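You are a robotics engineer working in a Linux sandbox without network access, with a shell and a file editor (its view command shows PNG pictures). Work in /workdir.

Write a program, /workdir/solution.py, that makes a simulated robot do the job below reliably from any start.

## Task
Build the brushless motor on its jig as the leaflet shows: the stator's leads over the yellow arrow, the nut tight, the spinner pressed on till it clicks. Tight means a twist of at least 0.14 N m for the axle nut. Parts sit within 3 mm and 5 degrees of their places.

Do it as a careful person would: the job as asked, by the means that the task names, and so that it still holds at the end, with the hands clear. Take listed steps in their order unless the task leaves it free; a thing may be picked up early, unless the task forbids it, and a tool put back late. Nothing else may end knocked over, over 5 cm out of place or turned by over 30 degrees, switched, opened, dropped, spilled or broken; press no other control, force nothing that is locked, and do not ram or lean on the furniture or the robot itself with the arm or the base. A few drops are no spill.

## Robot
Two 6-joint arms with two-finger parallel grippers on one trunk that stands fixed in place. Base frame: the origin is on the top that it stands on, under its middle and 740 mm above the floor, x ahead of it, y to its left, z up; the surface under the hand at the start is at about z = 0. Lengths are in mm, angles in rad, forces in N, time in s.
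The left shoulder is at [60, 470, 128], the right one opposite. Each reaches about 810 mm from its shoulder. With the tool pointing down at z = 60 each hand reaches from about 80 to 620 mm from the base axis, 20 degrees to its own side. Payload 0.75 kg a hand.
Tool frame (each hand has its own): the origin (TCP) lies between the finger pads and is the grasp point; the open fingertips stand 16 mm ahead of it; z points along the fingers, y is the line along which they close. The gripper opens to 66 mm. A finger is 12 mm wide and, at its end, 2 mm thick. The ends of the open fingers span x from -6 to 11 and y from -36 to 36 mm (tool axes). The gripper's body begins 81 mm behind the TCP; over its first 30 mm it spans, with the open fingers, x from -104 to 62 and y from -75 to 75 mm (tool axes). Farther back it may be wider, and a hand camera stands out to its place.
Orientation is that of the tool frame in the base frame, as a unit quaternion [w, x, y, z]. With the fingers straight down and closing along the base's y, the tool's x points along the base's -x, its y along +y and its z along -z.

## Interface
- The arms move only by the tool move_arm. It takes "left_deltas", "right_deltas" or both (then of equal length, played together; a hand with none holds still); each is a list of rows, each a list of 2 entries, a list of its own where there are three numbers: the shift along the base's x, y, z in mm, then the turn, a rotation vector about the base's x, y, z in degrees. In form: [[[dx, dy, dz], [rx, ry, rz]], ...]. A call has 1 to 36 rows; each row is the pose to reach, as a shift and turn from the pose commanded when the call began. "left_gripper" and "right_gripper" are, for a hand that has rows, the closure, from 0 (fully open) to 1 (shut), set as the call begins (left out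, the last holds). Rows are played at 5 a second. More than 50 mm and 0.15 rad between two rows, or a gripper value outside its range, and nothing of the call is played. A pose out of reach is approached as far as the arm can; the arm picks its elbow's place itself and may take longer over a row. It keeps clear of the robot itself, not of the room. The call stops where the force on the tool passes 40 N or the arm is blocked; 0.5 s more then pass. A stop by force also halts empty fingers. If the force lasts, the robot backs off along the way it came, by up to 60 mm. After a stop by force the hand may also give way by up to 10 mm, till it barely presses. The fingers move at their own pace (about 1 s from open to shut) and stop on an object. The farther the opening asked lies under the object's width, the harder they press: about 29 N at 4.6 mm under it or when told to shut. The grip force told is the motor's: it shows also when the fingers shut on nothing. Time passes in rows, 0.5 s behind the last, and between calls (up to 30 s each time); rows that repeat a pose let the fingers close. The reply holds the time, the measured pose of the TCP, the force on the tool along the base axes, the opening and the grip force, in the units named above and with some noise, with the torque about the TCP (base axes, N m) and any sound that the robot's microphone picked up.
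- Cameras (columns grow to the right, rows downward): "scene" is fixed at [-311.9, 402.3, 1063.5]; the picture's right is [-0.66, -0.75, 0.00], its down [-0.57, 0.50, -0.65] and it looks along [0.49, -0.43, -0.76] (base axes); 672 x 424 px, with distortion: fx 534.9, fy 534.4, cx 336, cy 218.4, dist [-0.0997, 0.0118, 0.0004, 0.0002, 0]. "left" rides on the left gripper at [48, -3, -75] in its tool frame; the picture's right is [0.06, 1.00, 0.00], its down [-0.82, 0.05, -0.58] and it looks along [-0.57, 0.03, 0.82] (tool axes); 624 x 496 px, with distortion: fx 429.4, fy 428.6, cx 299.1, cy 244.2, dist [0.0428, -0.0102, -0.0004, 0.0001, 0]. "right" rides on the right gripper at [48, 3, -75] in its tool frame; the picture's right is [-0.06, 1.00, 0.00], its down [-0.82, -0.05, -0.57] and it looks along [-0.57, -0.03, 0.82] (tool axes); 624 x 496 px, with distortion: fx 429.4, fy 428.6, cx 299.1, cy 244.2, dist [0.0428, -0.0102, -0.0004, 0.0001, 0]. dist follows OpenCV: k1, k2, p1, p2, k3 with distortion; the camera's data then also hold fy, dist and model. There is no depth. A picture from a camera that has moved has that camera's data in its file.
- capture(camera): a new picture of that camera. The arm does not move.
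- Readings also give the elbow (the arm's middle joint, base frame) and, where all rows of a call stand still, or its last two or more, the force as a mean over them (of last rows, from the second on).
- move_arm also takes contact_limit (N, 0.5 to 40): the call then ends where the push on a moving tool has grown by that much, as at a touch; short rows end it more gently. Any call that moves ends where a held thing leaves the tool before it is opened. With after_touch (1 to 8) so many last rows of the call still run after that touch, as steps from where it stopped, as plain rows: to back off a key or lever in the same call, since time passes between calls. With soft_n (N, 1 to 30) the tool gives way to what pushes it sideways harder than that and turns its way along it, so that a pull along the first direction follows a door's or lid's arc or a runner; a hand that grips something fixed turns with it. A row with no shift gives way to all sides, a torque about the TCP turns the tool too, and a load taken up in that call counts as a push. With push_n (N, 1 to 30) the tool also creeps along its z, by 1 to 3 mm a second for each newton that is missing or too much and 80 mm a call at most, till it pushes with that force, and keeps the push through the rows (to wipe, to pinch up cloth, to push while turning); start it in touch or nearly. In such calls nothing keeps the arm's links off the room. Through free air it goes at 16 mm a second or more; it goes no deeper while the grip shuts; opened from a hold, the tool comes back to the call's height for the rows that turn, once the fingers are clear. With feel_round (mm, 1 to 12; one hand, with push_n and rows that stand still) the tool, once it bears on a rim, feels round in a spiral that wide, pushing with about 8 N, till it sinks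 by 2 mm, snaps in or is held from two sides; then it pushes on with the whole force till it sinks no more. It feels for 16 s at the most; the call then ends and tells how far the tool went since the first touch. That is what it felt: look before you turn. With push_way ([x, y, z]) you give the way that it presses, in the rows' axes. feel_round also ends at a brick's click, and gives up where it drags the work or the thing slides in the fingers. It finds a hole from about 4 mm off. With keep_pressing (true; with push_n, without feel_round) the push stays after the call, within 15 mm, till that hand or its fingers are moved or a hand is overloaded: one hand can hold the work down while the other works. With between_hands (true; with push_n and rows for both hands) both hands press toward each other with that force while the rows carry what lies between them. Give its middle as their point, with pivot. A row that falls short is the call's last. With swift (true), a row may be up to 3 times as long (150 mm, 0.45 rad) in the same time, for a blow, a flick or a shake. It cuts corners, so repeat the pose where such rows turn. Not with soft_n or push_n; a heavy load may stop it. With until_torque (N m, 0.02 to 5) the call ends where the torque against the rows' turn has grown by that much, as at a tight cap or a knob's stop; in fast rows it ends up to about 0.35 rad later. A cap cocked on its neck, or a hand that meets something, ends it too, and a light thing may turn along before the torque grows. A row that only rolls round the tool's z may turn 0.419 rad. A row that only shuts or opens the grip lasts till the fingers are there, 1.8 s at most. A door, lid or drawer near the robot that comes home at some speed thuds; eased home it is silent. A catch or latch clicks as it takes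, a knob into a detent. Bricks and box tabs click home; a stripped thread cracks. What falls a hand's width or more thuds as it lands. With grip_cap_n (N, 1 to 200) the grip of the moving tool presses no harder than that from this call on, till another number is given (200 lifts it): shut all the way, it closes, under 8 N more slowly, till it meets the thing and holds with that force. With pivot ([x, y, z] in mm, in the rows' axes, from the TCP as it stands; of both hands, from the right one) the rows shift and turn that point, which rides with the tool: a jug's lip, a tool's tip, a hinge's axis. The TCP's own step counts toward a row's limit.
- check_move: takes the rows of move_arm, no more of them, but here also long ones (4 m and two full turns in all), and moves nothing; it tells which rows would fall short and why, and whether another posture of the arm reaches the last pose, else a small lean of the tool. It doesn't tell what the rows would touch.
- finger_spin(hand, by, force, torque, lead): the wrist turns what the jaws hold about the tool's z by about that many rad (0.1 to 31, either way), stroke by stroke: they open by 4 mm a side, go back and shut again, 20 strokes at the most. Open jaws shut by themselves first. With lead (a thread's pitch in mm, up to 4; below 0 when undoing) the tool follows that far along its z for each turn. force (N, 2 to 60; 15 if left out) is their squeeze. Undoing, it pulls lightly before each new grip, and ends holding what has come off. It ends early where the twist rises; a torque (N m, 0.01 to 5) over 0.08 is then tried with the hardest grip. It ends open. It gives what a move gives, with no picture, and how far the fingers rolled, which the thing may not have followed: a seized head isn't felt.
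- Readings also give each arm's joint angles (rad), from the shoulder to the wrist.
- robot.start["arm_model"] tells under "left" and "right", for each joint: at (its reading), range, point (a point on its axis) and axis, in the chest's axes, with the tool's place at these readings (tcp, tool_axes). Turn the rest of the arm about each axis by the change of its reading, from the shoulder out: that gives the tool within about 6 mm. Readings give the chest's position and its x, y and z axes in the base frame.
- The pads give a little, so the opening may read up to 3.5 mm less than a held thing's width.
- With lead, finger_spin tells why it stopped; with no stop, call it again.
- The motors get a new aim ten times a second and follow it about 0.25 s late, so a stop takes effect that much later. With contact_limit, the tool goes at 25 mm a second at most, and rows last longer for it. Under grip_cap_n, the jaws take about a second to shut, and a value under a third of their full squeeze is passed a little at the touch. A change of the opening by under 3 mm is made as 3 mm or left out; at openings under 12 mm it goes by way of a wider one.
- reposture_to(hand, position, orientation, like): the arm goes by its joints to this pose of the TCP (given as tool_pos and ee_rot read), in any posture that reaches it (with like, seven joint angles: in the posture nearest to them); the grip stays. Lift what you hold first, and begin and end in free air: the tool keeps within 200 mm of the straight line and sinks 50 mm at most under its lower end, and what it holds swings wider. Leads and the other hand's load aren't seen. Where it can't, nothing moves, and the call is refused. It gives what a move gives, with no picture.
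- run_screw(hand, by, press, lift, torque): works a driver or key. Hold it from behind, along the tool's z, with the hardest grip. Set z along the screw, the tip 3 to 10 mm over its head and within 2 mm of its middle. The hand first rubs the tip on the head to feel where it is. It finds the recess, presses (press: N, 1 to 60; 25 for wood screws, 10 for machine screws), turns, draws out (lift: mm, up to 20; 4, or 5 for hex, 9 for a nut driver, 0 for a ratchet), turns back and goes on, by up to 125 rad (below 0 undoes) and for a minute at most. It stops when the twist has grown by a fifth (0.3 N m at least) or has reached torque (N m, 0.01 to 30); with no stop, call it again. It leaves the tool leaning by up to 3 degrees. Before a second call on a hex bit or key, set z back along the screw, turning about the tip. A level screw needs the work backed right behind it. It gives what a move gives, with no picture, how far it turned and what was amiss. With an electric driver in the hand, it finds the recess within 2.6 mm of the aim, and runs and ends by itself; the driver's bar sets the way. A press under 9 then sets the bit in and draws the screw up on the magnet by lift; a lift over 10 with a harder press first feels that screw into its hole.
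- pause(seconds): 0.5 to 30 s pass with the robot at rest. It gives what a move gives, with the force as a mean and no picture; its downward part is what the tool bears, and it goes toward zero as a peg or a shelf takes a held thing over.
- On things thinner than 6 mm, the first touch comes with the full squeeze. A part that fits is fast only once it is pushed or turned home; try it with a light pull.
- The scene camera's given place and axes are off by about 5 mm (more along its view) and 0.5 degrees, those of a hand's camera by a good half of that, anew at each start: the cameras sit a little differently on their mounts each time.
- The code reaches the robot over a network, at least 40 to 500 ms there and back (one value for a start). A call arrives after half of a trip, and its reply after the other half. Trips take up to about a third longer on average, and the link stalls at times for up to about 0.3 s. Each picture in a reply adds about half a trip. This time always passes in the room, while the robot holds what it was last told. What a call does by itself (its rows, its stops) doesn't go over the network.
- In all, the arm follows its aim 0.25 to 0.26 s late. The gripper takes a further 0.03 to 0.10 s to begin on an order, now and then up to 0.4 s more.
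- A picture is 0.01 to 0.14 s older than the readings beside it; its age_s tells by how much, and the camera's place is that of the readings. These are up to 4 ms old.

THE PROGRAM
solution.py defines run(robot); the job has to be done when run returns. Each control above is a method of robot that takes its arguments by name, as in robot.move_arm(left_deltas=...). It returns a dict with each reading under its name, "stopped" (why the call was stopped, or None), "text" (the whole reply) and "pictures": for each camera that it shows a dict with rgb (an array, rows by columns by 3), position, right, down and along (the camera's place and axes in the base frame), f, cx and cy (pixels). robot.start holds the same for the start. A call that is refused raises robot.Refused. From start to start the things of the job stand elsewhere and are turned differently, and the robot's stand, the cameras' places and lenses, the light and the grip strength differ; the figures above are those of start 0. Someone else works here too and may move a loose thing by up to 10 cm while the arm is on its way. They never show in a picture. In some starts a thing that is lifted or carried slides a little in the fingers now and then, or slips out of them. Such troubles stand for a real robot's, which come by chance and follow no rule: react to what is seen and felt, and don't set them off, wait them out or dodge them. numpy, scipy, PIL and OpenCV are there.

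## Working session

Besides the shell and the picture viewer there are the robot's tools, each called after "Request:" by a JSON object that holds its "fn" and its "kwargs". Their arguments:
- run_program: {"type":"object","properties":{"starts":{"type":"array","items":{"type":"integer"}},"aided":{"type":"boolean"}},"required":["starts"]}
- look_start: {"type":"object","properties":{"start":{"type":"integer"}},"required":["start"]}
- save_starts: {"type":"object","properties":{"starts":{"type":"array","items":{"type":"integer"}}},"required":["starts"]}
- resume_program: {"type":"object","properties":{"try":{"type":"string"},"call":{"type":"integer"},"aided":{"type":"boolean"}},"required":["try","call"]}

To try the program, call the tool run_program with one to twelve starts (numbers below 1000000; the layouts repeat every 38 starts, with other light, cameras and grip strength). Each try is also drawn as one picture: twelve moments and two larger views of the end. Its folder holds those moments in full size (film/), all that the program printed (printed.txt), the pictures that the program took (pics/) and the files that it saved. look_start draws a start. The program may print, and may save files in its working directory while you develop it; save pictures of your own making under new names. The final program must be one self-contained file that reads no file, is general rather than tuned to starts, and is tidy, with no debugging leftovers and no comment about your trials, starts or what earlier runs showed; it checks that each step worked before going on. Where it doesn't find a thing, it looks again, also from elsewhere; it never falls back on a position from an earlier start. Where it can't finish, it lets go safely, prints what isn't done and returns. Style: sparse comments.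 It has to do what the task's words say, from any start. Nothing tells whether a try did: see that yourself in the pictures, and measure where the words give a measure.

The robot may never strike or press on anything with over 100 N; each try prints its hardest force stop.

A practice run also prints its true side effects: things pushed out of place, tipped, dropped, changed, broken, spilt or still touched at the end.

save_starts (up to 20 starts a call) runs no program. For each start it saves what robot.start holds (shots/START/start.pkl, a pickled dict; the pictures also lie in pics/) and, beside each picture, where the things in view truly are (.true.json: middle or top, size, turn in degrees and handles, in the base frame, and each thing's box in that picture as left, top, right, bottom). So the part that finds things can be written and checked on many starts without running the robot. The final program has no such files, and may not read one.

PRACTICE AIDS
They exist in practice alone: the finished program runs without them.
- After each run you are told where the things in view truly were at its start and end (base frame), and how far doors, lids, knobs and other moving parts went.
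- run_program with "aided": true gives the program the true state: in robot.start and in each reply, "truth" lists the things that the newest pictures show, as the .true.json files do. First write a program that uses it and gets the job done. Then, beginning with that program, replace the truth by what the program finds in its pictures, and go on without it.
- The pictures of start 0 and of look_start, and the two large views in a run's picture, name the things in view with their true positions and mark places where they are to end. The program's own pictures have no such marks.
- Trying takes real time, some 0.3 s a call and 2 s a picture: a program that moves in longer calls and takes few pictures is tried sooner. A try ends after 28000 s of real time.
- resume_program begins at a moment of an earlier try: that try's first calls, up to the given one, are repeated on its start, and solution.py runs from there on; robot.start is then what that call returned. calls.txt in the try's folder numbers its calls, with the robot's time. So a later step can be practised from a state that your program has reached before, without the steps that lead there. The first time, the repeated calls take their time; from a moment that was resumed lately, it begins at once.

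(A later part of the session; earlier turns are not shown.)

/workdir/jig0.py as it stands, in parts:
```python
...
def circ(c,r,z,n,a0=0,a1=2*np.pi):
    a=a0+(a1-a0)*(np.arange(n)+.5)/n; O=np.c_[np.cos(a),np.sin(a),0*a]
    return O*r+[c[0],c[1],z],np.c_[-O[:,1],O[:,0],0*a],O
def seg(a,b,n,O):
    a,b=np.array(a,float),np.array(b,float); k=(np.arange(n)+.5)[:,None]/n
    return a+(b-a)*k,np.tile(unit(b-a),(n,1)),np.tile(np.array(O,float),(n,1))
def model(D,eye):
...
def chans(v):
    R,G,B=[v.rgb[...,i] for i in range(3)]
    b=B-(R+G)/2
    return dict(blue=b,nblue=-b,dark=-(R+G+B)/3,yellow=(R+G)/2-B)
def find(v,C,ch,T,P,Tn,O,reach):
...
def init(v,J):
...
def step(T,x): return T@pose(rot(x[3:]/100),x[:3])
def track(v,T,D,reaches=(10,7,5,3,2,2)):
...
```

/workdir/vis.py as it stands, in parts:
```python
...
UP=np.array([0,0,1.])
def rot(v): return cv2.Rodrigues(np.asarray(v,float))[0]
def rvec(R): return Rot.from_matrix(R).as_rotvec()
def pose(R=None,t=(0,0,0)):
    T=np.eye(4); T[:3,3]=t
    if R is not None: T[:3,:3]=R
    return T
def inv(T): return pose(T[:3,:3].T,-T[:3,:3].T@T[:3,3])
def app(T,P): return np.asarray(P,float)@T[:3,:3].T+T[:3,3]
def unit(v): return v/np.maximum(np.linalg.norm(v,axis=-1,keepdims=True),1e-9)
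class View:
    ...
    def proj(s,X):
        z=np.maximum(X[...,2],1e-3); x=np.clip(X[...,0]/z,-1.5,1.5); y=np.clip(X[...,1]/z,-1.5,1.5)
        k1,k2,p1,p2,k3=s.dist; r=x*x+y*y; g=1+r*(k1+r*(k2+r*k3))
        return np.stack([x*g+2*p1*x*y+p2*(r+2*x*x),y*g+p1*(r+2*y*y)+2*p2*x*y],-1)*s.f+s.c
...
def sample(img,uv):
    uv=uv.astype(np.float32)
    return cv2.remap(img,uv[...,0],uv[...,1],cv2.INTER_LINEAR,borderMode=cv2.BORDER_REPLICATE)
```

View /workdir/pics/m.png

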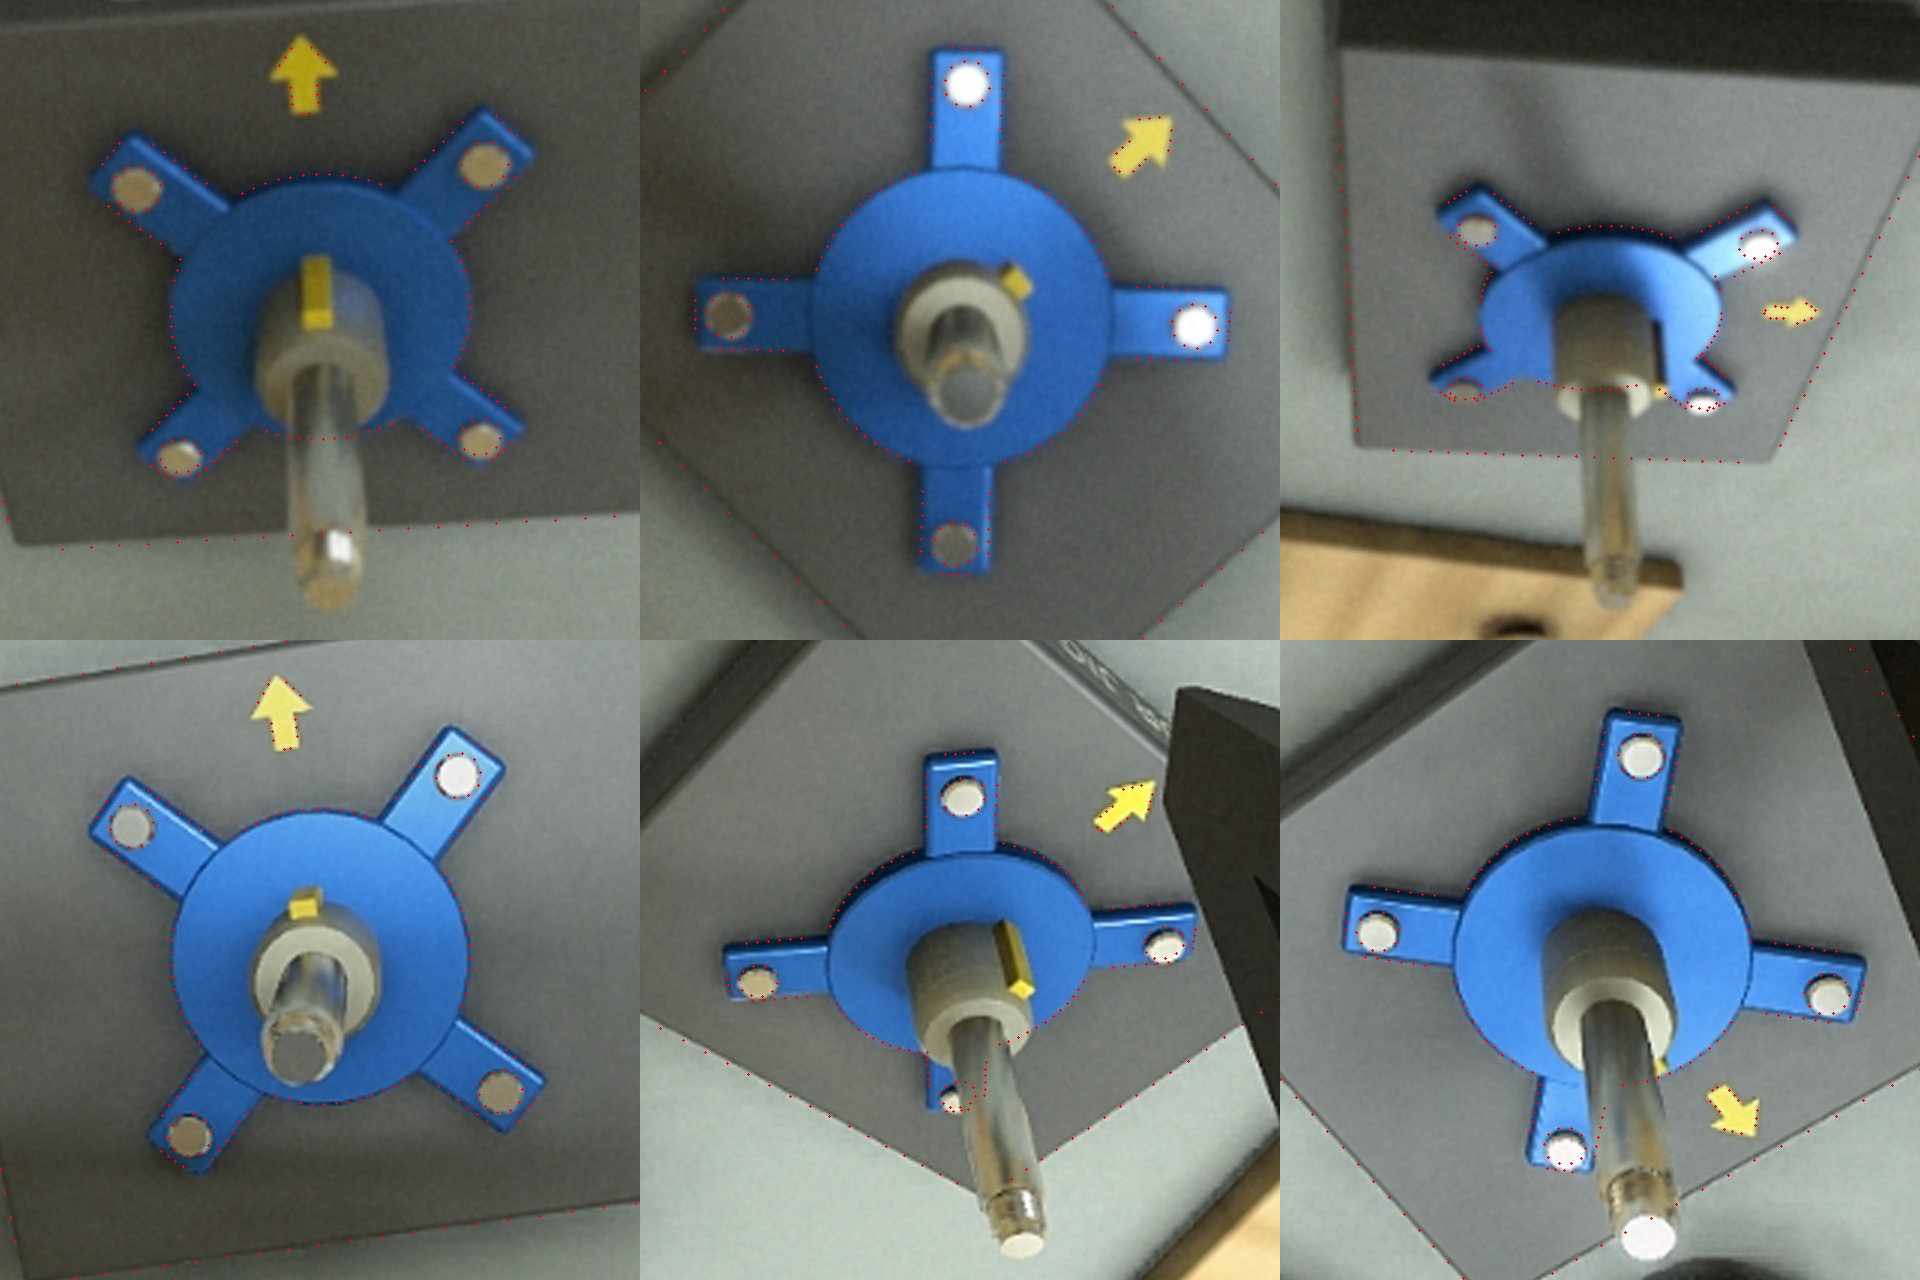

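```bash
cd /workdir; cat > kin.py <<'E'
from vis import *
def q2R(q): return Rot.from_quat([q[1],q[2],q[3],q[0]]).as_matrix()
class Chain:
    def __init__(s,start,side):
        m=start['arm_model'][side]; k=[0,1,3,4,5,6]; c=np.array(start['chest position'])
        s.at=np.array(m['at'])[k]; s.range=np.array(m['range'])[k]
        s.point=np.array(m['point'])[k]+c; s.axis=unit(np.array(m['axis'])[k])
        u,_,vt=np.linalg.svd(np.array(m['tool_axes']).T)
        s.home=pose(u@vt,np.array(m['tcp'])+c)
    def fk(s,q,jac=False):
        T=np.eye(4); A=[];P=[]
        for a,p,d in zip(s.axis,s.point,q-s.at):
            A.append(T[:3,:3]@a);P.append(app(T,p)); R=rot(a*d); T=T@pose(R,p-R@p)
        T=T@s.home
        if not jac: return T
        A=np.array(A); return T,np.r_[np.cross(A,T[:3,3]-np.array(P)).T,A.T]
    def ik(s,T,q):
        q=np.array(q,float)
        for _ in range(30):
            C,J=s.fk(q,True); e=np.r_[T[:3,3]-C[:3,3],rvec(T[:3,:3]@C[:3,:3].T)]
            d=np.linalg.solve(J,e); q+=d/max(1,abs(d).max()/.4)
            if abs(d).max()<1e-6: break
        return q
E
cat > an1.py <<'E'
from kin import *
import pickle
np.set_printoptions(suppress=True,precision=2,linewidth=160)
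st,log=pickle.load(open('runs/005_start0/log.pkl','rb'))
ch=Chain(st,'right')
for l in [l for l in log if l[0]=='move' and l[1]=='right'][:23]:
    o=l[4]; q=np.array(o['right_joint angles'])[[0,1,3,4,5,6]]; T,J=ch.fk(q,True)
    Tr=pose(q2R(o['right_ee_rot']),o['right_tool_pos']); qr=ch.ik(Tr,q); qc=ch.ik(pose(l[3],l[2]),q)
    tau=J.T@np.r_[np.array(o['right_mean force'])/1000,o['right_moment']]
    print(T[:3,3]-Tr[:3,3],np.round((qr-q)*1000,1),'cmd-q',np.round((qc-qr)*1000,1),'tau',tau)
E
python3 an1.py
```

```text
[ 0.48  0.04 -0.25] [ 0.5 -1.8  1.7  0.7 -0.7 -0.5] cmd-q [ -1.3   7.9 -19.    4.9   2.2   3. ] tau [ 0.17  0.83  2.38  0.14  1.58 -0.01]
[ 0.57 -0.06  0.53] [ 1.5  1.   0.5 -0.4  0.6  1.2] cmd-q [ -1.1 -17.8   1.2   6.1  -3.5  -4.7] tau [-0.22  0.06 -2.73 -0.03 -1.71  0.02]
[-0.12  0.31  0.65] [-0.4  1.1  0.7 -0.6 -0.1  1.7] cmd-q [-1.2  0.8 -3.5  6.4 -2.8 -5.2] tau [-0.09 -0.51 -1.85  0.05 -0.82  0.02]
[-0.12 -0.22 -0.23] [-0.2 -1.   0.4  0.7 -1.8 -0.2] cmd-q [ -0.8  10.7 -16.4  12.7   8.8  -3. ] tau [ 0.5   0.3   2.45 -0.29  1.46  0.02]
[0.52 0.35 0.15] [ 0.3 -0.1  1.2 -0.1  1.5  0.7] cmd-q [-1.3 13.3 -8.1 11.4  2.5 -2.6] tau [ 0.02 -0.98 -0.73  0.12  0.21  0.  ]Traceback (most recent call last):
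  File "/workdir/an1.py", line 9, in <module>
    tau=J.T@np.r_[np.array(o['right_mean force'])/1000,o['right_moment']]
                           ~^^^^^^^^^^^^^^^^^^^^
KeyError: 'right_mean force'
```

```bash
cd /workdir; cat > arm1.py <<'E'
import pickle
DOWN=np.diag([-1.,1,-1])
def rv(v): return rot(np.radians(v))
LOG=[]
class Arm:
    def __init__(s,robot,side):
        s.r=robot;s.side=side;s.ch=Chain(robot.start,side);s.take(robot.start);s.qc=s.q.copy()
    def take(s,o):
        s.last=o; s.T=pose(q2R(o[s.side+'_ee_rot']),o[s.side+'_tool_pos'])
        s.q=s.ch.ik(s.T,np.array(o[s.side+'_joint angles'])[[0,1,3,4,5,6]])
    def play(s,qs,grip=None,tag='',**kw):
        C=s.ch.fk(s.qc); rows=[]
        for q in qs:
            T=s.ch.fk(q); rows.append([(T[:3,3]-C[:3,3]).tolist(),np.degrees(rvec(T[:3,:3]@C[:3,:3].T)).tolist()])
        a={s.side+'_deltas':rows}
        if grip is not None:a[s.side+'_gripper']=grip
        o=s.r.move_arm(**a,**kw); s.qc=np.array(qs[-1]); s.take(o)
        LOG.append(('move',s.side,tag,s.qc.copy(),s.q.copy(),{k:v for k,v in o.items() if k!='truth'}))
        return o
    def go(s,p,R,grip=None,hold=0,step=30,**kw):
        q=s.ch.ik(pose(R,p),s.qc); A=s.ch.fk(s.qc)
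        n=max(1,int(np.ceil(max(np.linalg.norm(p-A[:3,3])/step,abs(q-s.qc).max()/.09))))
        qs=[s.qc+(q-s.qc)*k/n for k in range(1,n+1)]+[q]*hold
        for i in range(0,len(qs),18): o=s.play(qs[i:i+18],grip,**kw)
        return o
    def cap(s,tag=''):
        o=s.r.capture(camera=s.side); LOG.append(('cap',s.side,tag,s.qc.copy(),s.q.copy(),dict(o))); return o
def save(robot): pickle.dump((dict(robot.start),LOG),open('log.pkl','wb'))
E
(cat vis.py; tail -n +2 kin.py; cat arm1.py) > base1.py; cp base1.py solution.py; cat >> solution.py <<'E'
def run(robot):
    L=Arm(robot,'left');R=Arm(robot,'right')
    L.go(np.array([300,400,260]),DOWN)
    J=np.array([t['centre'] for t in robot.start['truth'] if t['name']=='motor jig'][0]); J[2]=0
    T=rv([0,0,45])@DOWN
    R.go(J+[0,0,230],T)
    o=robot.check_move(right_deltas=[[[0,0,1],[0,0,0]],[[900,0,1],[0,0,0]]]); print({k:v for k,v in o.items() if k!='truth'})
    p=J+[-25,-25,125.]
    R.go(p,T)
    q0=R.qc.copy()
    for j in range(6):
        st=[.002,.005,.005,.006,.004,.004][j]
        for n,k in enumerate([1,2,3,4,5,6,5,4,3,2,1,0,-1,-2,-3,-4,-5,-6,-5,-4,-3,-2,-1,0]):
            q=q0.copy();q[j]+=k*st; R.play([q],tag=f'j{j}')
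            if abs(k)==6: R.cap(f'j{j}')
    amp=np.array([.008,.025,.025,.03,.015,.015])
    rng=np.random.default_rng(0)
    for i in range(6):
        R.go(p+rng.normal(size=3)*8,T)
        n=[34,34,17,17,34,17][i]; per=[2,2,1,1,1,2][i]
        qs=[q0+amp*(1-k/n)*(1 if k//per%2 else -1) for k in range(n)]+[q0]
        R.play(qs,tag='dither'); R.cap('dither')
    save(robot)
E
cat > an1.py <<'E'
from kin import *
import pickle,sys
np.set_printoptions(suppress=True,precision=1,linewidth=200)
for run in sys.argv[1:]:
    st,log=pickle.load(open(f'runs/{run}/log.pkl','rb'))
    ch=Chain(st,'right'); M=[l for l in log if l[0]=='move' and l[1]=='right']
    q0=[l for l in M if l[2]=='dither'][0][3]
    for j in range(6):
        S=[l for l in M if l[2]==f'j{j}']
        print(j,'cmd',np.round([(l[3]-q0)[j]*1000 for l in S]).astype(int)); print('  q  ',np.array([(l[4]-q0)[j]*1000 for l in S]))
    for l in M:
        if l[2]=='dither': print('dither',(l[4]-q0)*1000,ch.fk(l[4])[:3,3]-ch.fk(q0)[:3,3],l[5]['right_wrist_force'],l[5]['time'])
E
```

```text
(no output)
```

Request:
{"fn": "run_program", "kwargs": {"starts": [0,14], "aided": true}}

```text
start 0: the program ran to its end; ended at 163 s after 178 calls; force stops 0; side effects: none; picture: runs/006_start0/film.png
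truly, at the start (base frame, mm): wound stator middle [205.0, 102.0, 9.0], turned 179.0 degrees; ball bearing middle [353.0, 131.0, 23.0], turned -102.0 degrees; ball bearing middle [331.0, 28.0, 23.0], turned -102.0 degrees; brass spacer middle [423.0, 8.0, 24.0], turned -102.0 degrees; rotor bell middle [309.0, -390.0, 33.0], turned -103.0 degrees; axle collar middle [179.0, -348.0, 22.0], turned -65.0 degrees; axle nut middle [215.0, -375.0, 19.0], turned 170.0 degrees; spinner cap middle [476.0, -298.0, 19.0], turned -69.0 degrees; stator parts board middle [395.0, 65.0, 17.0], turned -102.0 degrees; motor jig middle [330.0, -150.0, 43.0], turned -90.0 degrees; rotor parts board middle [248.0, -365.0, 17.0], turned -65.0 degrees; motor leaflet middle [619.0, -150.0, 133.0], turned -90.0 degrees
truly, at the end (base frame, mm): wound stator middle [205.0, 102.0, 9.0], turned 179.0 degrees; ball bearing middle [353.0, 131.0, 23.0], turned -102.0 degrees; ball bearing middle [331.0, 28.0, 23.0], turned -102.0 degrees; brass spacer middle [423.0, 8.0, 24.0], turned -102.0 degrees; rotor bell middle [309.0, -390.0, 33.0], turned -103.0 degrees; axle collar middle [179.0, -348.0, 22.0], turned -65.0 degrees; axle nut middle [215.0, -375.0, 19.0], turned 170.0 degrees; spinner cap middle [476.0, -298.0, 19.0], turned -69.0 degrees; motor jig middle [330.0, -150.0, 43.0], turned -90.0 degrees; rotor parts board middle [248.0, -365.0, 17.0], turned -65.0 degrees; stator parts board middle [395.0, 65.0, 17.0], turned -102.0 degrees; motor leaflet middle [619.0, -150.0, 133.0], turned -90.0 degrees
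{'stopped': None, 'text': 'right hand would fall short: row 2 (row 2: the arm is stretched; short by 751.0 mm and 0.0 rad; no clear posture reaches the last pose from here)', 'right hand would fall short': 'row 2 (row 2: the arm is stretched; short by 751.0 mm and 0.0 rad; no clear posture reaches the last pose from here)', 'pictures': {}}

start 14: the program ran to its end; ended at 179 s after 178 calls; force stops 0; side effects: none; picture: runs/006_start14/film.png
truly, at the start (base frame, mm): wound stator middle [120.0, -155.0, 9.0], turned -112.0 degrees; ball bearing middle [157.0, 43.0, 23.0], turned -71.0 degrees; ball bearing middle [192.0, -56.0, 23.0], turned -71.0 degrees; brass spacer middle [282.0, -25.0, 24.0], turned -71.0 degrees; rotor bell middle [361.0, -219.0, 21.0], turned 30.0 degrees; axle collar middle [240.0, -382.0, 22.0], turned -83.0 degrees; axle nut middle [141.0, -240.0, 7.0], turned -27.0 degrees; spinner cap middle [192.0, -480.0, 20.0], turned -158.0 degrees; rotor parts board middle [300.0, -420.0, 17.0], turned -83.0 degrees; motor jig middle [230.0, -200.0, 43.0], turned -90.0 degrees; motor leaflet middle [519.0, -200.0, 133.0], turned -90.0 degrees
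truly, at the end (base frame, mm): wound stator middle [120.0, -155.0, 9.0], turned -112.0 degrees; ball bearing middle [157.0, 43.0, 23.0], turned -71.0 degrees; ball bearing middle [192.0, -56.0, 23.0], turned -71.0 degrees; brass spacer middle [282.0, -25.0, 24.0], turned -71.0 degrees; rotor bell middle [361.0, -219.0, 21.0], turned 30.0 degrees; axle collar middle [240.0, -382.0, 22.0], turned -83.0 degrees; axle nut middle [141.0, -240.0, 7.0], turned -27.0 degrees; spinner cap middle [192.0, -480.0, 20.0], turned -158.0 degrees; motor jig middle [230.0, -200.0, 43.0], turned -90.0 degrees; rotor parts board middle [300.0, -420.0, 17.0], turned -83.0 degrees; stator parts board middle [227.0, 9.0, 17.0], turned -71.0 degrees; motor leaflet middle [519.0, -200.0, 133.0], turned -90.0 degrees
{'stopped': None, 'text': 'right hand would fall short: row 2 (row 2: the arm is stretched; short by 617.0 mm and 0.0 rad; no clear posture reaches the last pose from here)', 'right hand would fall short': 'row 2 (row 2: the arm is stretched; short by 617.0 mm and 0.0 rad; no clear posture reaches the last pose from here)', 'pictures': {}}
```

```bash
cd /workdir; python3 an1.py 006_start0 006_start14
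```

```text
0 cmd [  2   4   6   8  10  12  10   8   6   4   2   0  -2  -4  -6  -8 -10 -12 -10  -8  -6  -4  -2   0]
  q   [-1.6 -1.4  2.1  4.6  7.3  7.8  8.   8.   8.   8.7  7.2  5.2  2.4 -0.  -3.5 -5.6 -5.8 -8.6 -8.8 -8.6 -8.7 -4.3 -0.7 -0.6]
1 cmd [  5  10  15  20  25  30  25  20  15  10   5   0  -5 -10 -15 -20 -25 -30 -25 -20 -15 -10  -5   0]
  q   [  5.1   4.1   5.    6.6  14.2  14.4  14.4  14.5  14.9  14.9  12.9  10.5   6.    3.4  -5.1  -5.5 -13.2 -14.5 -14.3 -15.1 -15.2 -15.6 -15.3 -13.9]
2 cmd [  5  10  15  20  25  30  25  20  15  10   5   0  -5 -10 -15 -20 -25 -30 -25 -20 -15 -10  -5   0]
  q   [ 12.6  13.6  20.9  23.3  32.3  34.3  34.4  34.2  33.3  28.   18.1  19.2   9.5   5.9  -1.2  -1.6  -5.7 -13.6 -13.3 -13.3  -5.5  -5.4   2.5   6.9]
3 cmd [  6  12  18  24  30  36  30  24  18  12   6   0  -6 -12 -18 -24 -30 -36 -30 -24 -18 -12  -6   0]
  q   [  6.5  11.2  15.9  21.6  27.3  32.   33.8  27.3  24.5  17.9  13.1   5.6  -3.8  -3.8 -10.4 -18.  -24.6 -32.1 -32.1 -26.4 -19.8 -12.3  -7.6  -1. ]
4 cmd [  4   8  12  16  20  24  20  16  12   8   4   0  -4  -8 -12 -16 -20 -24 -20 -16 -12  -8  -4   0]
  q   [ -3.   -3.    4.1   4.    9.9  15.2  17.6  15.9  11.8   7.5   7.7   2.3  -2.1  -6.5 -12.  -17.4 -20.5 -24.2 -24.4 -24.5 -18.3 -18.3  -8.1  -8.1]
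5 cmd [  4   8  12  16  20  24  20  16  12   8   4   0  -4  -8 -12 -16 -20 -24 -20 -16 -12  -8  -4   0]
  q   [  2.    2.    8.3   8.3  15.6  15.4  15.4  15.4   8.4   8.4   2.1   2.1  -4.2  -4.2  -8.7 -15.  -22.2 -22.2 -22.  -22.  -13.1 -13.1  -4.6  -3.9]
dither [-1.5 -2.6  8.   5.7 -3.8 -3.8] [-1.4 -0.9 -1.3] [3.8, 3.7, 1.1] 130.3
dither [ 0.7  0.5 12.3  5.8 -6.7 -1.7] [-2.5 -0.9 -3.7] [3.9, 5.4, 1.6] 138.8
dither [-2.1  0.1 15.1  2.  -7.1 -3.3] [-1.6 -2.6 -4.3] [2.7, 1.2, -1.3] 143.9
dither [-0.  -3.6  9.4  0.1 -1.3 -0.5] [-1.6 -1.9 -1.3] [0.5, -0.4, 0.1] 149.0
dither [ 0.4 -0.7 11.2  2.1 -2.4  1.1] [-2.2 -1.8 -2.9] [0.3, -0.1, -1.9] 157.5
dither [ 1.5 -2.7 13.1  2.  -6.9  0.4] [-2.3 -1.3 -2.7] [3.1, 3.7, 1.4] 162.6
0 cmd [  2   4   6   8  10  12  10   8   6   4   2   0  -2  -4  -6  -8 -10 -12 -10  -8  -6  -4  -2   0]
  q   [-0.8  0.7  0.9  3.2  7.   9.4  9.7  9.5  9.3  5.5  5.5  5.3  2.9  2.7  0.2 -3.7 -3.9 -9.  -9.5 -9.5 -7.1 -6.9 -4.7 -3.1]
1 cmd [  5  10  15  20  25  30  25  20  15  10   5   0  -5 -10 -15 -20 -25 -30 -25 -20 -15 -10  -5   0]
  q   [  0.8  -0.6   9.5   9.4  18.5  18.8  18.9  18.8  19.4  14.7  13.7   6.8   1.6  -0.5  -8.4 -10.6 -15.8 -22.2 -22.3 -22.8 -22.9 -23.4 -17.3 -11.4]
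2 cmd [  5  10  15  20  25  30  25  20  15  10   5   0  -5 -10 -15 -20 -25 -30 -25 -20 -15 -10  -5   0]
  q   [  6.8  13.8  16.8  19.5  27.7  30.2  31.7  31.4  29.7  26.3  22.2  18.7  11.4   4.7  -0.2  -5.2  -9.2 -12.1 -13.1 -13.1  -7.8  -9.6  -3.8  -0.7]
3 cmd [  6  12  18  24  30  36  30  24  18  12   6   0  -6 -12 -18 -24 -30 -36 -30 -24 -18 -12  -6   0]
  q   [  3.4   6.4  23.2  23.2  28.7  36.9  33.4  27.4  24.4  18.4  10.7   7.7  -0.   -6.4 -14.2 -20.2 -29.2 -29.2 -29.2 -29.2 -19.8 -18.1  -9.   -7.3]
4 cmd [  4   8  12  16  20  24  20  16  12   8   4   0  -4  -8 -12 -16 -20 -24 -20 -16 -12  -8  -4   0]
  q   [  5.5   5.5   5.1  15.4  15.4  22.5  23.7  19.   16.3  11.9   6.4   6.4   1.5  -2.7  -5.2  -5.2 -10.6 -15.  -19.5 -14.9 -14.9 -14.9  -6.6  -4.9]
5 cmd [  4   8  12  16  20  24  20  16  12   8   4   0  -4  -8 -12 -16 -20 -24 -20 -16 -12  -8  -4   0]
  q   [  1.3   3.4   3.7  12.   12.3  14.9  15.   13.7  10.5   7.2   7.2  -1.2  -1.2 -13.3 -13.3 -13.3 -21.2 -21.1 -21.1 -21.6 -11.8 -11.8  -8.7  -8.7]
dither [ 3.6 -2.6  7.7 -0.8  0.5  3.4] [-2.  -1.7 -1.4] [0.5, 0.9, -0.3] 144.9
dither [ 0.7 -2.8  6.1  3.9  1.5 -1.2] [-1.9 -1.4 -0.9] [-0.3, 0.4, 0.0] 153.7
dither [ 0.2 -2.1  5.7 -0.9  2.   0. ] [-1.  -1.9 -1. ] [1.4, 1.3, 0.6] 159.1
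dither [-1.4 -8.   9.5  3.9  3.2 -3.3] [-2.1 -2.9 -0.4] [-1.0, -1.9, -0.9] 164.5
dither [ 3.3 -1.9  8.4 -1.3  1.9  3.2] [-2.1 -2.2 -1.8] [0.4, 0.3, -0.6] 173.4
dither [ 1.4 -0.9  5.6  2.2  1.3  0.1] [-1.7 -1.3 -1.3] [0.6, 2.3, 0.1] 178.8
```

```bash
cd /workdir
cat > an2.py <<'E'
from kin import *
import jig0,pickle,sys
np.set_printoptions(suppress=True,precision=2,linewidth=200)
D=pickle.load(open('jigfit.pkl','rb'))[0]
for run,J in(('006_start0',(330,-150)),('006_start14',(230,-200))):
    st,log=pickle.load(open(f'runs/{run}/log.pkl','rb'))
    ch=Chain(st,'right'); T=None;ref=None
    for l in [l for l in log if l[0]=='cap']:
        v=View(l[5]['pictures']['right'])
        T=jig0.init(v,J) if T is None else inv(v.read)@prev@T
        T,o,r=jig0.track(v,T,D); prev=v.read
        W=pose(None,[*J,0])@inv(T); Tq=ch.fk(l[4]); mount=inv(Tq)@v.read
        true=W@inv(mount)
        dq=(ch.ik(true,l[4])-l[4])*1000
        print(l[2],'tcp err',true[:3,3]-Tq[:3,3],np.degrees(rvec(true[:3,:3]@Tq[:3,:3].T)),'dq',dq.round(1),o[2].sum(),np.median(abs(r)).round(2))
    print(mount)
E
python3 an2.py
```

```text
j0 tcp err [-3.14 -4.53 -2.55] [ 1.62 -1.39 -0.9 ] dq [ -0.7 -37.   58.6  -1.  -58.8  15.3] 183 0.3
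j0 tcp err [-3.49 -4.47 -2.55] [ 1.51 -1.43 -0.84] dq [  0.6 -36.9  58.4  -2.3 -57.6  16. ] 177 0.31
j1 tcp err [-3.29 -4.22 -2.72] [ 1.58 -1.37 -0.86] dq [ -0.1 -35.8  57.7  -0.7 -58.5  15.1] 172 0.26
j1 tcp err [-3.51 -4.57 -2.7 ] [ 1.57 -1.44 -0.87] dq [  0.7 -37.9  59.8  -2.6 -59.   16.9] 178 0.3
j2 tcp err [-3.22 -4.6  -2.63] [ 1.54 -1.44 -0.86] dq [ -0.1 -36.8  57.9  -2.3 -57.8  15.9] 175 0.3
j2 tcp err [-3.45 -4.55 -2.34] [ 1.51 -1.39 -0.82] dq [  0.7 -37.4  58.5  -2.8 -56.8  16. ] 183 0.27
j3 tcp err [-3.22 -4.36 -2.44] [ 1.53 -1.36 -0.91] dq [  0.  -36.4  57.2  -1.  -57.   14.6] 183 0.28
j3 tcp err [-3.5  -4.22 -2.27] [ 1.42 -1.5  -0.81] dq [  2.5 -36.2  56.4  -5.7 -55.4  20.3] 177 0.33
j4 tcp err [-3.09 -4.58 -2.68] [ 1.51 -1.3  -0.87] dq [ -1.2 -35.7  56.5  -0.5 -55.7  14. ] 175 0.29
j4 tcp err [-3.42 -4.5  -2.73] [ 1.55 -1.47 -0.9 ] dq [  0.9 -37.2  59.8  -3.  -59.8  17.5] 177 0.27
j5 tcp err [-3.47 -4.71 -2.6 ] [ 1.57 -1.44 -0.87] dq [  0.1 -38.1  60.   -2.  -59.1  15.8] 179 0.27
j5 tcp err [-3.32 -4.67 -2.4 ] [ 1.54 -1.38 -0.83] dq [ -0.4 -37.3  58.2  -1.5 -57.   14.4] 176 0.27
dither tcp err [-3.56 -4.39 -2.52] [ 1.56 -1.49 -0.9 ] dq [  1.3 -37.9  59.5  -3.  -59.2  17.8] 177 0.26
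dither tcp err [-3.49 -4.45 -2.61] [ 1.55 -1.45 -0.91] dq [  0.9 -37.4  59.2  -2.4 -58.9  17.4] 182 0.3
dither tcp err [-3.43 -4.31 -2.47] [ 1.54 -1.48 -0.85] dq [  1.1 -37.1  58.3  -2.9 -58.4  16.9] 176 0.31
dither tcp err [-3.57 -4.43 -2.33] [ 1.49 -1.42 -0.83] dq [  1.2 -37.2  57.7  -2.8 -56.4  16.6] 175 0.31
dither tcp err [-3.22 -4.49 -2.71] [ 1.6  -1.4  -0.84] dq [ -0.4 -36.9  58.8  -1.2 -59.   14.6] 174 0.26
dither tcp err [-3.46 -4.59 -2.73] [ 1.59 -1.48 -0.88] dq [  0.6 -38.   60.4  -2.6 -60.2  16.7] 179 0.3
[[ -0.06  -0.82  -0.57  47.87]
 [  1.    -0.05  -0.03   2.9 ]
 [  0.    -0.57   0.82 -75.32]
 [  0.     0.     0.     1.  ]]
j0 tcp err [-11.03   2.66   2.44] [ 2.88 -0.58 -5.76] dq [ 28.8 -45.5  37.2  15.4 -41.7 123.3] 188 0.26
j0 tcp err [-10.95   2.51   2.48] [ 2.89 -0.78 -5.74] dq [ 30.  -47.4  38.9  12.7 -42.9 125.3] 186 0.28
j1 tcp err [-10.99   2.83   2.28] [ 3.03 -0.79 -5.8 ] dq [ 28.9 -47.7  40.2  15.6 -46.4 123.7] 182 0.27
j1 tcp err [-10.93   2.45   3.07] [ 2.94 -0.46 -5.73] dq [ 28.7 -46.7  35.8  14.6 -38.7 123.4] 186 0.27
j2 tcp err [-10.93   2.61   2.86] [ 2.91 -0.68 -5.8 ] dq [ 28.6 -47.8  36.8  16.3 -40.2 123.2] 182 0.29
j2 tcp err [-10.99   2.45   3.06] [ 3.04 -0.44 -5.75] dq [ 28.1 -47.1  37.3  14.8 -40.9 123.3] 193 0.28
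j3 tcp err [-10.62   2.28   2.98] [ 2.9  -0.44 -5.81] dq [ 26.2 -48.2  38.3  17.  -43.  119.8] 190 0.27
j3 tcp err [-11.23   2.59   2.55] [ 2.99 -0.75 -5.7 ] dq [ 31.3 -46.5  37.4  11.9 -40.2 127.4] 180 0.28
j4 tcp err [-11.02   2.48   2.62] [ 2.91 -0.67 -5.76] dq [ 28.5 -47.4  37.4  16.  -40.8 122.9] 185 0.27
j4 tcp err [-11.     2.51   2.59] [ 3.01 -0.54 -5.8 ] dq [ 29.2 -47.3  38.9  14.  -43.3 125.1] 185 0.28
j5 tcp err [-10.75   2.58   2.62] [ 2.97 -0.56 -5.76] dq [ 28.  -46.5  37.6  15.2 -42.1 122.7] 185 0.29
j5 tcp err [-11.11   2.47   2.85] [ 2.93 -0.57 -5.76] dq [ 29.3 -47.4  37.6  14.6 -40.8 124.1] 183 0.25
dither tcp err [-10.94   2.52   2.6 ] [ 2.95 -0.63 -5.8 ] dq [ 28.9 -46.9  37.9  14.6 -42.  124.5] 185 0.27
dither tcp err [-10.93   2.6    2.72] [ 2.92 -0.61 -5.78] dq [ 28.9 -46.8  37.4  14.7 -41.6 124. ] 185 0.3
dither tcp err [-10.99   2.68   2.72] [ 2.92 -0.62 -5.78] dq [ 29.2 -46.4  37.   14.6 -41.  124.5] 185 0.26
dither tcp err [-10.84   2.46   2.59] [ 2.91 -0.58 -5.81] dq [ 28.  -46.8  37.6  15.4 -41.4 123.4] 184 0.29
dither tcp err [-11.09   2.55   2.11] [ 3.04 -0.74 -5.81] dq [ 30.1 -48.   40.7  13.7 -46.  126.1] 185 0.26
dither tcp err [-10.89   2.46   2.7 ] [ 2.95 -0.62 -5.77] dq [ 28.3 -47.3  38.   15.  -41.9 123.1] 186 0.28
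[[ -0.06  -0.82  -0.57  47.  ]
 [  1.    -0.05  -0.04   3.03]
 [  0.    -0.58   0.82 -75.2 ]
 [  0.     0.     0.     1.  ]]
```

```bash
cd /workdir; cat > an3.py <<'E'
from kin import *
import pickle
from scipy.optimize import least_squares
np.set_printoptions(suppress=True,precision=2,linewidth=200)
D,S=pickle.load(open('jigfit.pkl','rb'))
for run,SS in(('005_start0',S[:11]),('005_start14',S[11:])):
    st,log=pickle.load(open(f'runs/{run}/log.pkl','rb')); ch=Chain(st,'right')
    Q=[np.array(s[2])[[0,1,3,4,5,6]] for s in SS]
    M=[inv(ch.fk(q))@s[3] for q,s in zip(Q,SS)]
    mount=pose(Rot.from_matrix([m[:3,:3] for m in M]).mean().as_matrix(),np.mean([m[:3,3] for m in M],0))
    Q=[ch.ik(s[3]@inv(mount),q) for q,s in zip(Q,SS)]
    J=SS[0][1]
    def lever(q):
        T,Jc=ch.fk(q,True); return -Jc[2]/400
    for name,sig in (('joints',[.1]*6+[1e-6]*6+[1e-6]*3+[1e-6]*6),('+mount',[.1]*6+[3]*3+[.006]*3+[1e-6]*3+[1e-6]*6),('+jig',[.1]*6+[3]*3+[.006]*3+[3]*3+[1e-6]*6),('+sag',[.1]*6+[3]*3+[.006]*3+[1e-6]*3+[.03]*6),('all',[.1]*6+[3]*3+[.006]*3+[3]*3+[.03]*6)):
        sig=np.array(sig)
        def res(z):
            x=z*sig; out=[]
            for q,s in zip(Q,SS):
                C=ch.fk(q+x[:6]+x[15:21]*lever(q))@mount@pose(rot(x[9:12]),x[6:9])
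                T=inv(C)@pose(None,np.r_[J,0]+x[12:15]); E=inv(s[0])@T
                out.append(np.r_[app(E,[0,0,20])-[0,0,20],rvec(E[:3,:3])*100])
            return np.array(out)
        r=least_squares(lambda z:np.r_[res(z).ravel()/.3,z],np.zeros(21)); x=r.x*sig
        print(name,'rms',res(r.x).std(0),'dq',(x[:6]*1000).round(),'m',x[6:9],x[9:12]*1000,'j',x[12:15],'sag',(x[15:]*1000).round())
    print(res(r.x))
E
python3 an3.py
```

```text
joints rms [4.08 1.81 0.6  0.99 1.25 0.77] dq [ -5. -32.  50.   4. -55.  13.] m [-0. -0. -0.] [ 0. -0. -0.] j [-0.  0.  0.] sag [ 0. -0.  0.  0.  0.  0.]
+mount rms [0.47 0.66 0.76 0.43 0.46 0.44] dq [  1.  -1.  23.   3. -38.  11.] m [-2.1  -4.55 -7.11] [-15.61  -1.78  -0.71] j [-0. -0.  0.] sag [-0.  0. -0. -0. -0.  0.]
+jig rms [0.57 0.48 0.6  0.4  0.36 0.31] dq [ -5.   1.   5.   3. -24.   7.] m [-2.77 -3.87 -7.33] [-14.1   -2.03  -0.74] j [3.75 0.34 5.12] sag [ 0. -0. -0. -0.  0.  0.]
+sag rms [0.45 0.72 0.54 0.4  0.44 0.5 ] dq [  1.   2.  36.   3. -40.  11.] m [-2.11 -4.26 -7.54] [-15.35  -1.61  -0.58] j [0. 0. 0.] sag [  0.  -3. -16.  -6.  11.   0.]
all rms [0.47 0.48 0.24 0.33 0.27 0.32] dq [ -5.   9.  10.   2. -22.   7.] m [-2.89 -1.99 -9.7 ] [-12.96  -1.41  -0.28] j [4.25 0.78 9.13] sag [ -0.  -9. -11. -33.  -4.  -0.]
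[[ 0.66  0.31 -0.28 -0.08  0.58  0.08]
 [-0.46 -0.14 -0.32 -0.16 -0.24  0.53]
 [ 0.24 -0.11  0.4   0.03 -0.38 -0.11]
 [ 0.19  0.41  0.01  0.32 -0.26 -0.13]
 [-0.43 -0.31  0.04  0.18  0.16  0.25]
 [-0.74 -0.91  0.16  0.89 -0.2  -0.84]
 [ 0.07  0.8  -0.24 -0.22  0.19 -0.05]
 [-0.04 -0.28 -0.13 -0.01  0.08  0.09]
 [-0.46  0.02 -0.07 -0.21 -0.36 -0.18]
 [ 0.06  0.65 -0.11 -0.38  0.01  0.09]
 [ 0.85 -0.45  0.44  0.05 -0.08  0.14]]
joints rms [2.63 3.01 1.53 1.58 1.35 0.44] dq [ -1. -32.  26.  30. -36.  66.] m [ 0. -0. -0.] [0. 0. 0.] j [ 0.  0. -0.] sag [-0.  0.  0.  0.  0.  0.]
+mount rms [0.43 0.87 1.11 0.66 0.75 0.59] dq [  1.  -6.  28.  24. -51.  88.] m [ 3.17 -3.66 -9.63] [-19.42   0.85   0.26] j [ 0. -0.  0.] sag [-0.  0. -0.  0. -0.  0.]
+jig rms [0.46 0.53 0.88 0.72 0.62 0.37] dq [ -8.  -2.  -1.  24. -28.  79.] m [ 2.58 -3.44 -7.77] [-19.11  -1.07  -0.99] j [5.66 2.17 4.95] sag [-0. -0. -0. -0. -0.  0.]
+sag rms [0.48 0.75 0.88 0.7  0.79 0.47] dq [  1. -16.  36.  24. -44.  88.] m [ 3.14 -4.3  -8.4 ] [-17.82   0.52   0.03] j [0. 0. 0.] sag [ -0.  10. -18.  24.  25.   0.]
all rms [0.45 0.56 0.82 0.67 0.56 0.36] dq [ -8. -12.  15.  24. -26.  78.] m [  2.55  -2.52 -10.04] [-19.37  -1.1   -1.01] j [4.61 0.56 8.36] sag [  0.   4. -17.  -3.   1.   0.]
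[[ 0.08  0.05  0.75 -0.07  0.19 -0.15]
 [-0.34 -0.34  0.01 -0.49  0.04 -0.06]
 [-0.38  0.04  0.98 -0.29  0.31 -0.04]
 [ 0.56  0.25  0.28  0.51 -0.18 -0.27]
 [-0.04 -0.27  0.23 -1.04  1.86 -0.11]
 [-0.5  -0.38  0.65  0.5   0.56 -0.3 ]
 [ 0.12  0.33 -0.56  0.94 -0.11 -0.01]
 [ 0.55  0.15 -0.39  0.87 -0.14  0.14]
 [-0.68  1.41 -2.18  1.44  0.7   1.07]
 [-0.16 -0.29 -0.06  0.32  0.04 -0.12]
 [ 0.74 -0.93  0.24  0.24 -0.01 -0.27]]
```

```bash
cd /workdir; cat > jig1.py <<'E'
from jig0 import *
import scipy.sparse as sp
D,SS=pickle.load(open('jigfit.pkl','rb'))
D.update(rb=9.8,zb=38.,ra=5.,zt=85.,rt=3.3,rth=4.3,z0=0.,zc=84.)
def model2(D,eye):
    out=[]
    for name,ch,P,T,O,use in model(D,eye):
        if name in('disc','arm','end','screw'):
            use=((eye-P)*O).sum(1)/np.linalg.norm(eye-P,axis=1)<(.15 if name!='screw' else .3)
        out.append((name,ch,P,T,O,use))
    d=np.hypot(*eye[:2]); a=np.arctan2(eye[1],eye[0]); ok=d>60
    for name,r,z0,z1,n in(('shaft',D['ra'],48,74,8),('boss',D['rb'],24,34,5),('thread',D['rth'],79.5,82.5,3)):
        for s in(-1,1):
            b=a+s*np.arccos(min(r/d,1)); O=np.array([np.cos(b),np.sin(b),0])
            out.append((name,'any',*seg(O*r+UP*z0,O*r+UP*z1,n,O),np.full(n,ok)))
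    out.append(('top','any',*circ((0,0),D['rt'],D['zt'],8,a+np.pi-.9,a+np.pi+.9),np.full(8,ok)))
    for s in(-1,1): out.append(('bosstop','any',*circ((0,0),D['rb']-.5,D['zb'],4,a+np.pi+s*.7,a+np.pi+s*1.2),np.full(4,ok)))
    for s in(-1,1):
        for e in(seg((s*D['bx'],-54,D['z0']),(s*D['bx'],54,D['z0']),20,(s,0,0)),seg((-44,s*D['by'],D['z0']),(44,s*D['by'],D['z0']),20,(0,s,0))):
            out.append(('foot','dark',*e,((eye-e[0])*e[2]).sum(1)>60))
    return out
def findany(v,T,P,Tn,O,reach):
    uv=v.proj(app(T,P)); t=unit(v.proj(app(T,P+.1*Tn))-uv); n=np.c_[-t[:,1],t[:,0]]
    s=np.arange(-reach-2,reach+2.01,.5)
    pr=sum(sample(v.rgb,uv[:,None]+n[:,None]*s[None,:,None]+k*t[:,None]) for k in(-1,0,1))/3
    g=np.linalg.norm(gaussian_filter1d(pr,1.6,axis=1,order=1),axis=2)*2
    k=np.argmax(g[:,4:-4],1)+4; i=np.arange(len(k)); a,b,c=g[i,k-1],g[i,k],g[i,k+1]
    d=s[k]+.5*np.clip(.5*(a-c)/np.minimum(a-2*b+c,-1e-6),-1,1)
    return uv+n*d[:,None],n,(b>6)&(b>=a)&(b>=c)&(uv>4).all(1)&(uv<[v.w-5,v.h-5]).all(1),b
if __name__=='__main__':
    S=[]
    for run in('005_start0','005_start14'):
        st,log=pickle.load(open(f'runs/{run}/log.pkl','rb'))
        for l in [l for l in log if l[0]=='cap'][:11]:
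            v=View(l[4]['pictures']['right']); S.append([v,SS[len(S)][0],chans(v),v.f.copy(),v.c.copy()])
    keys=[k for k in D if k not in('H','by','zc')]
    K=np.zeros(6)
    for it,re in enumerate((8,5,3,2,2)):
        ob=[]
        for v,T,C,_,_ in S:
            E=[]
            for name,ch,P,Tn,O,use in model2(D,inv(T)[:3,3]):
                e,n,ok,b=findany(v,T,P,Tn,O,re if name in('top','bosstop') else 3) if ch=='any' else find(v,C,ch,T,P,Tn,O,re if name=='foot' else 2)
                E.append((e,n,ok&use,np.array([name]*len(e))))
            ob.append([np.concatenate(a) for a in zip(*E)])
        nk=len(keys)+6
        def f(x):
            d=dict(D);d.update(zip(keys,x));out=[]
            for k,(s,(e,n,ok,_)) in enumerate(zip(S,ob)):
                kk=x[len(keys)+3*(k//11):][:3]*(it>2); s[0].f=s[3]+kk[0]; s[0].c=s[4]+kk[1:]
                T=step(s[1],x[nk+6*k:][:6]); P=np.concatenate([m[2] for m in model2(d,inv(s[1])[:3,3])])
                out.append(((s[0].proj(app(T,P))-e)*n).sum(1)[ok])
            return np.concatenate(out)
        ns=[o[2].sum() for o in ob]
        Sp=sp.hstack([np.ones((sum(ns),nk)),sp.block_diag([np.ones((n,6)) for n in ns])])
        r=least_squares(f,np.r_[[D[k] for k in keys],K,np.zeros(6*len(S))],loss='cauchy',f_scale=max(.4,re/6),jac_sparsity=Sp,max_nfev=14,x_scale='jac',tr_options=dict(atol=1e-10,btol=1e-10))
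        D.update(zip(keys,r.x)); K=r.x[len(keys):nk]; f(r.x)
        for k,s in enumerate(S): s[1]=step(s[1],r.x[nk+6*k:][:6])
        if it>1: print({k:round(float(D[k]),2) for k in keys},np.median(abs(r.fun)),K.round(1))
        if it==2: pickle.dump((dict(D),[(s[1],*ss[1:]) for s,ss in zip(S,SS)]),open('jigfit2.pkl','wb'))
    nm=np.concatenate([o[3][o[2]] for o in ob])
    print({k:(int((nm==k).sum()),round(float(np.median(abs(r.fun[nm==k]))),2)) for k in set(nm.tolist())})
E
time python3 jig1.py; sed -i 's/jigfit.pkl/jigfit2.pkl/' an3.py; python3 an3.py | grep rms
```

```text
{'rd': 23.88, 'zd': 21.34, 'za': 20.35, 'wa': 5.55, 'la': 41.85, 'rs': 36.31, 'sr': 3.36, 'zs': 22.03, 'bx': 49.92, 'ax0': -33.7, 'ax1': -39.87, 'ax2': -45.49, 'aw': 1.91, 'ah': 4.54, 'rb': 9.78, 'zb': 38.92, 'ra': 4.9, 'zt': 81.88, 'rt': 2.96, 'rth': 3.05, 'z0': -3.22} 0.2080588729277433 [0. 0. 0. 0. 0. 0.]
{'rd': 23.88, 'zd': 21.36, 'za': 20.36, 'wa': 5.56, 'la': 41.85, 'rs': 36.33, 'sr': 3.37, 'zs': 22.03, 'bx': 49.97, 'ax0': -33.71, 'ax1': -39.87, 'ax2': -45.49, 'aw': 1.91, 'ah': 4.55, 'rb': 9.78, 'zb': 38.95, 'ra': 4.91, 'zt': 82.05, 'rt': 2.8, 'rth': 3.07, 'z0': -3.71} 0.19672273254978778 [-0.3  0.1 -0.1 -0.  -0.   0. ]
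{'rd': 23.88, 'zd': 21.35, 'za': 20.36, 'wa': 5.56, 'la': 41.86, 'rs': 36.33, 'sr': 3.37, 'zs': 22.04, 'bx': 49.97, 'ax0': -33.71, 'ax1': -39.87, 'ax2': -45.49, 'aw': 1.91, 'ah': 4.55, 'rb': 9.79, 'zb': 38.97, 'ra': 4.9, 'zt': 82.02, 'rt': 2.87, 'rth': 3.06, 'z0': -3.63} 0.19338744037016012 [-0.3  0.1 -0.1 -0.1 -0.   0. ]
{'disc': (699, 0.15), 'foot': (127, 0.71), 'thread': (88, 0.65), 'bx': (478, 0.16), 'shaft': (212, 0.28), 'boss': (133, 0.18), 'by': (558, 0.11), 'screw': (599, 0.22), 'arrow': (270, 0.22), 'arm': (652, 0.31), 'top': (112, 0.13), 'end': (210, 0.25), 'bosstop': (120, 0.22)}
joints rms [3.55 1.39 0.58 0.66 0.65 0.6 ] dq [ -2. -25.  41.   1. -47.  17.] m [-0. -0. -0.] [ 0. -0. -0.] j [-0.  0.  0.] sag [-0. -0.  0.  0.  0.  0.]
+mount rms [0.36 0.78 0.57 0.28 0.25 0.28] dq [  3.  -4.  18.   0. -32.  13.] m [-2.33 -3.65 -4.25] [-7.06 -2.29 -1.01] j [ 0. -0.  0.] sag [-0.  0. -0.  0.  0.  0.]
+jig rms [0.36 0.71 0.55 0.2  0.19 0.13] dq [ -3.  -4.   6.   0. -21.   7.] m [-2.95 -3.13 -4.58] [-6.12 -2.42 -0.97] j [ 3.14 -0.65  4.01] sag [-0. -0. -0. -0.  0.  0.]
+sag rms [0.34 0.75 0.47 0.27 0.31 0.23] dq [  3.  -3.  29.   1. -28.  13.] m [-2.36 -4.22 -3.63] [-6.96 -2.24 -0.96] j [-0. -0.  0.] sag [  0.  -2. -18.   7.  26.   0.]
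all rms [0.31 0.67 0.45 0.19 0.17 0.15] dq [ -2.  -2.  17.   0. -18.   8.] m [-3.   -2.76 -5.25] [-5.68 -2.12 -0.75] j [ 3.06 -0.8   5.86] sag [  0.  -4. -18.  -8.  18.  -0.]
joints rms [2.13 2.66 1.46 0.89 0.93 0.3 ] dq [  2. -28.  22.  28. -31.  70.] m [ 0.  0. -0.] [0. 0. 0.] j [ 0. -0.  0.] sag [ 0.  0. -0.  0.  0.  0.]
+mount rms [0.46 0.77 0.96 0.33 0.45 0.48] dq [  4. -10.  26.  22. -46.  91.] m [ 3.18 -1.93 -8.09] [-11.23   1.28   0.57] j [ 0. -0.  0.] sag [ 0.  0. -0.  0. -0.  0.]
+jig rms [0.33 0.54 0.64 0.36 0.35 0.26] dq [ -4.  -3.   1.  22. -28.  83.] m [ 2.61 -1.86 -6.11] [-10.93  -0.27  -0.42] j [5.22 2.17 3.11] sag [-0.  0. -0. -0. -0.  0.]
+sag rms [0.41 0.63 0.63 0.35 0.52 0.32] dq [  3. -25.  33.  22. -35.  90.] m [ 3.18 -2.98 -6.13] [-9.    0.61  0.09] j [0. 0. 0.] sag [  0.  16. -21.  30.  36.   0.]
all rms [0.32 0.54 0.59 0.35 0.37 0.25] dq [ -5. -14.  12.  22. -25.  83.] m [ 2.65 -1.93 -6.53] [-10.21  -0.53  -0.62] j [4.27 0.9  4.33] sag [ -0.   7. -13.   9.  16.   0.]
real	1m6.819s
user	1m6.548s
sys	0m0.344s
```

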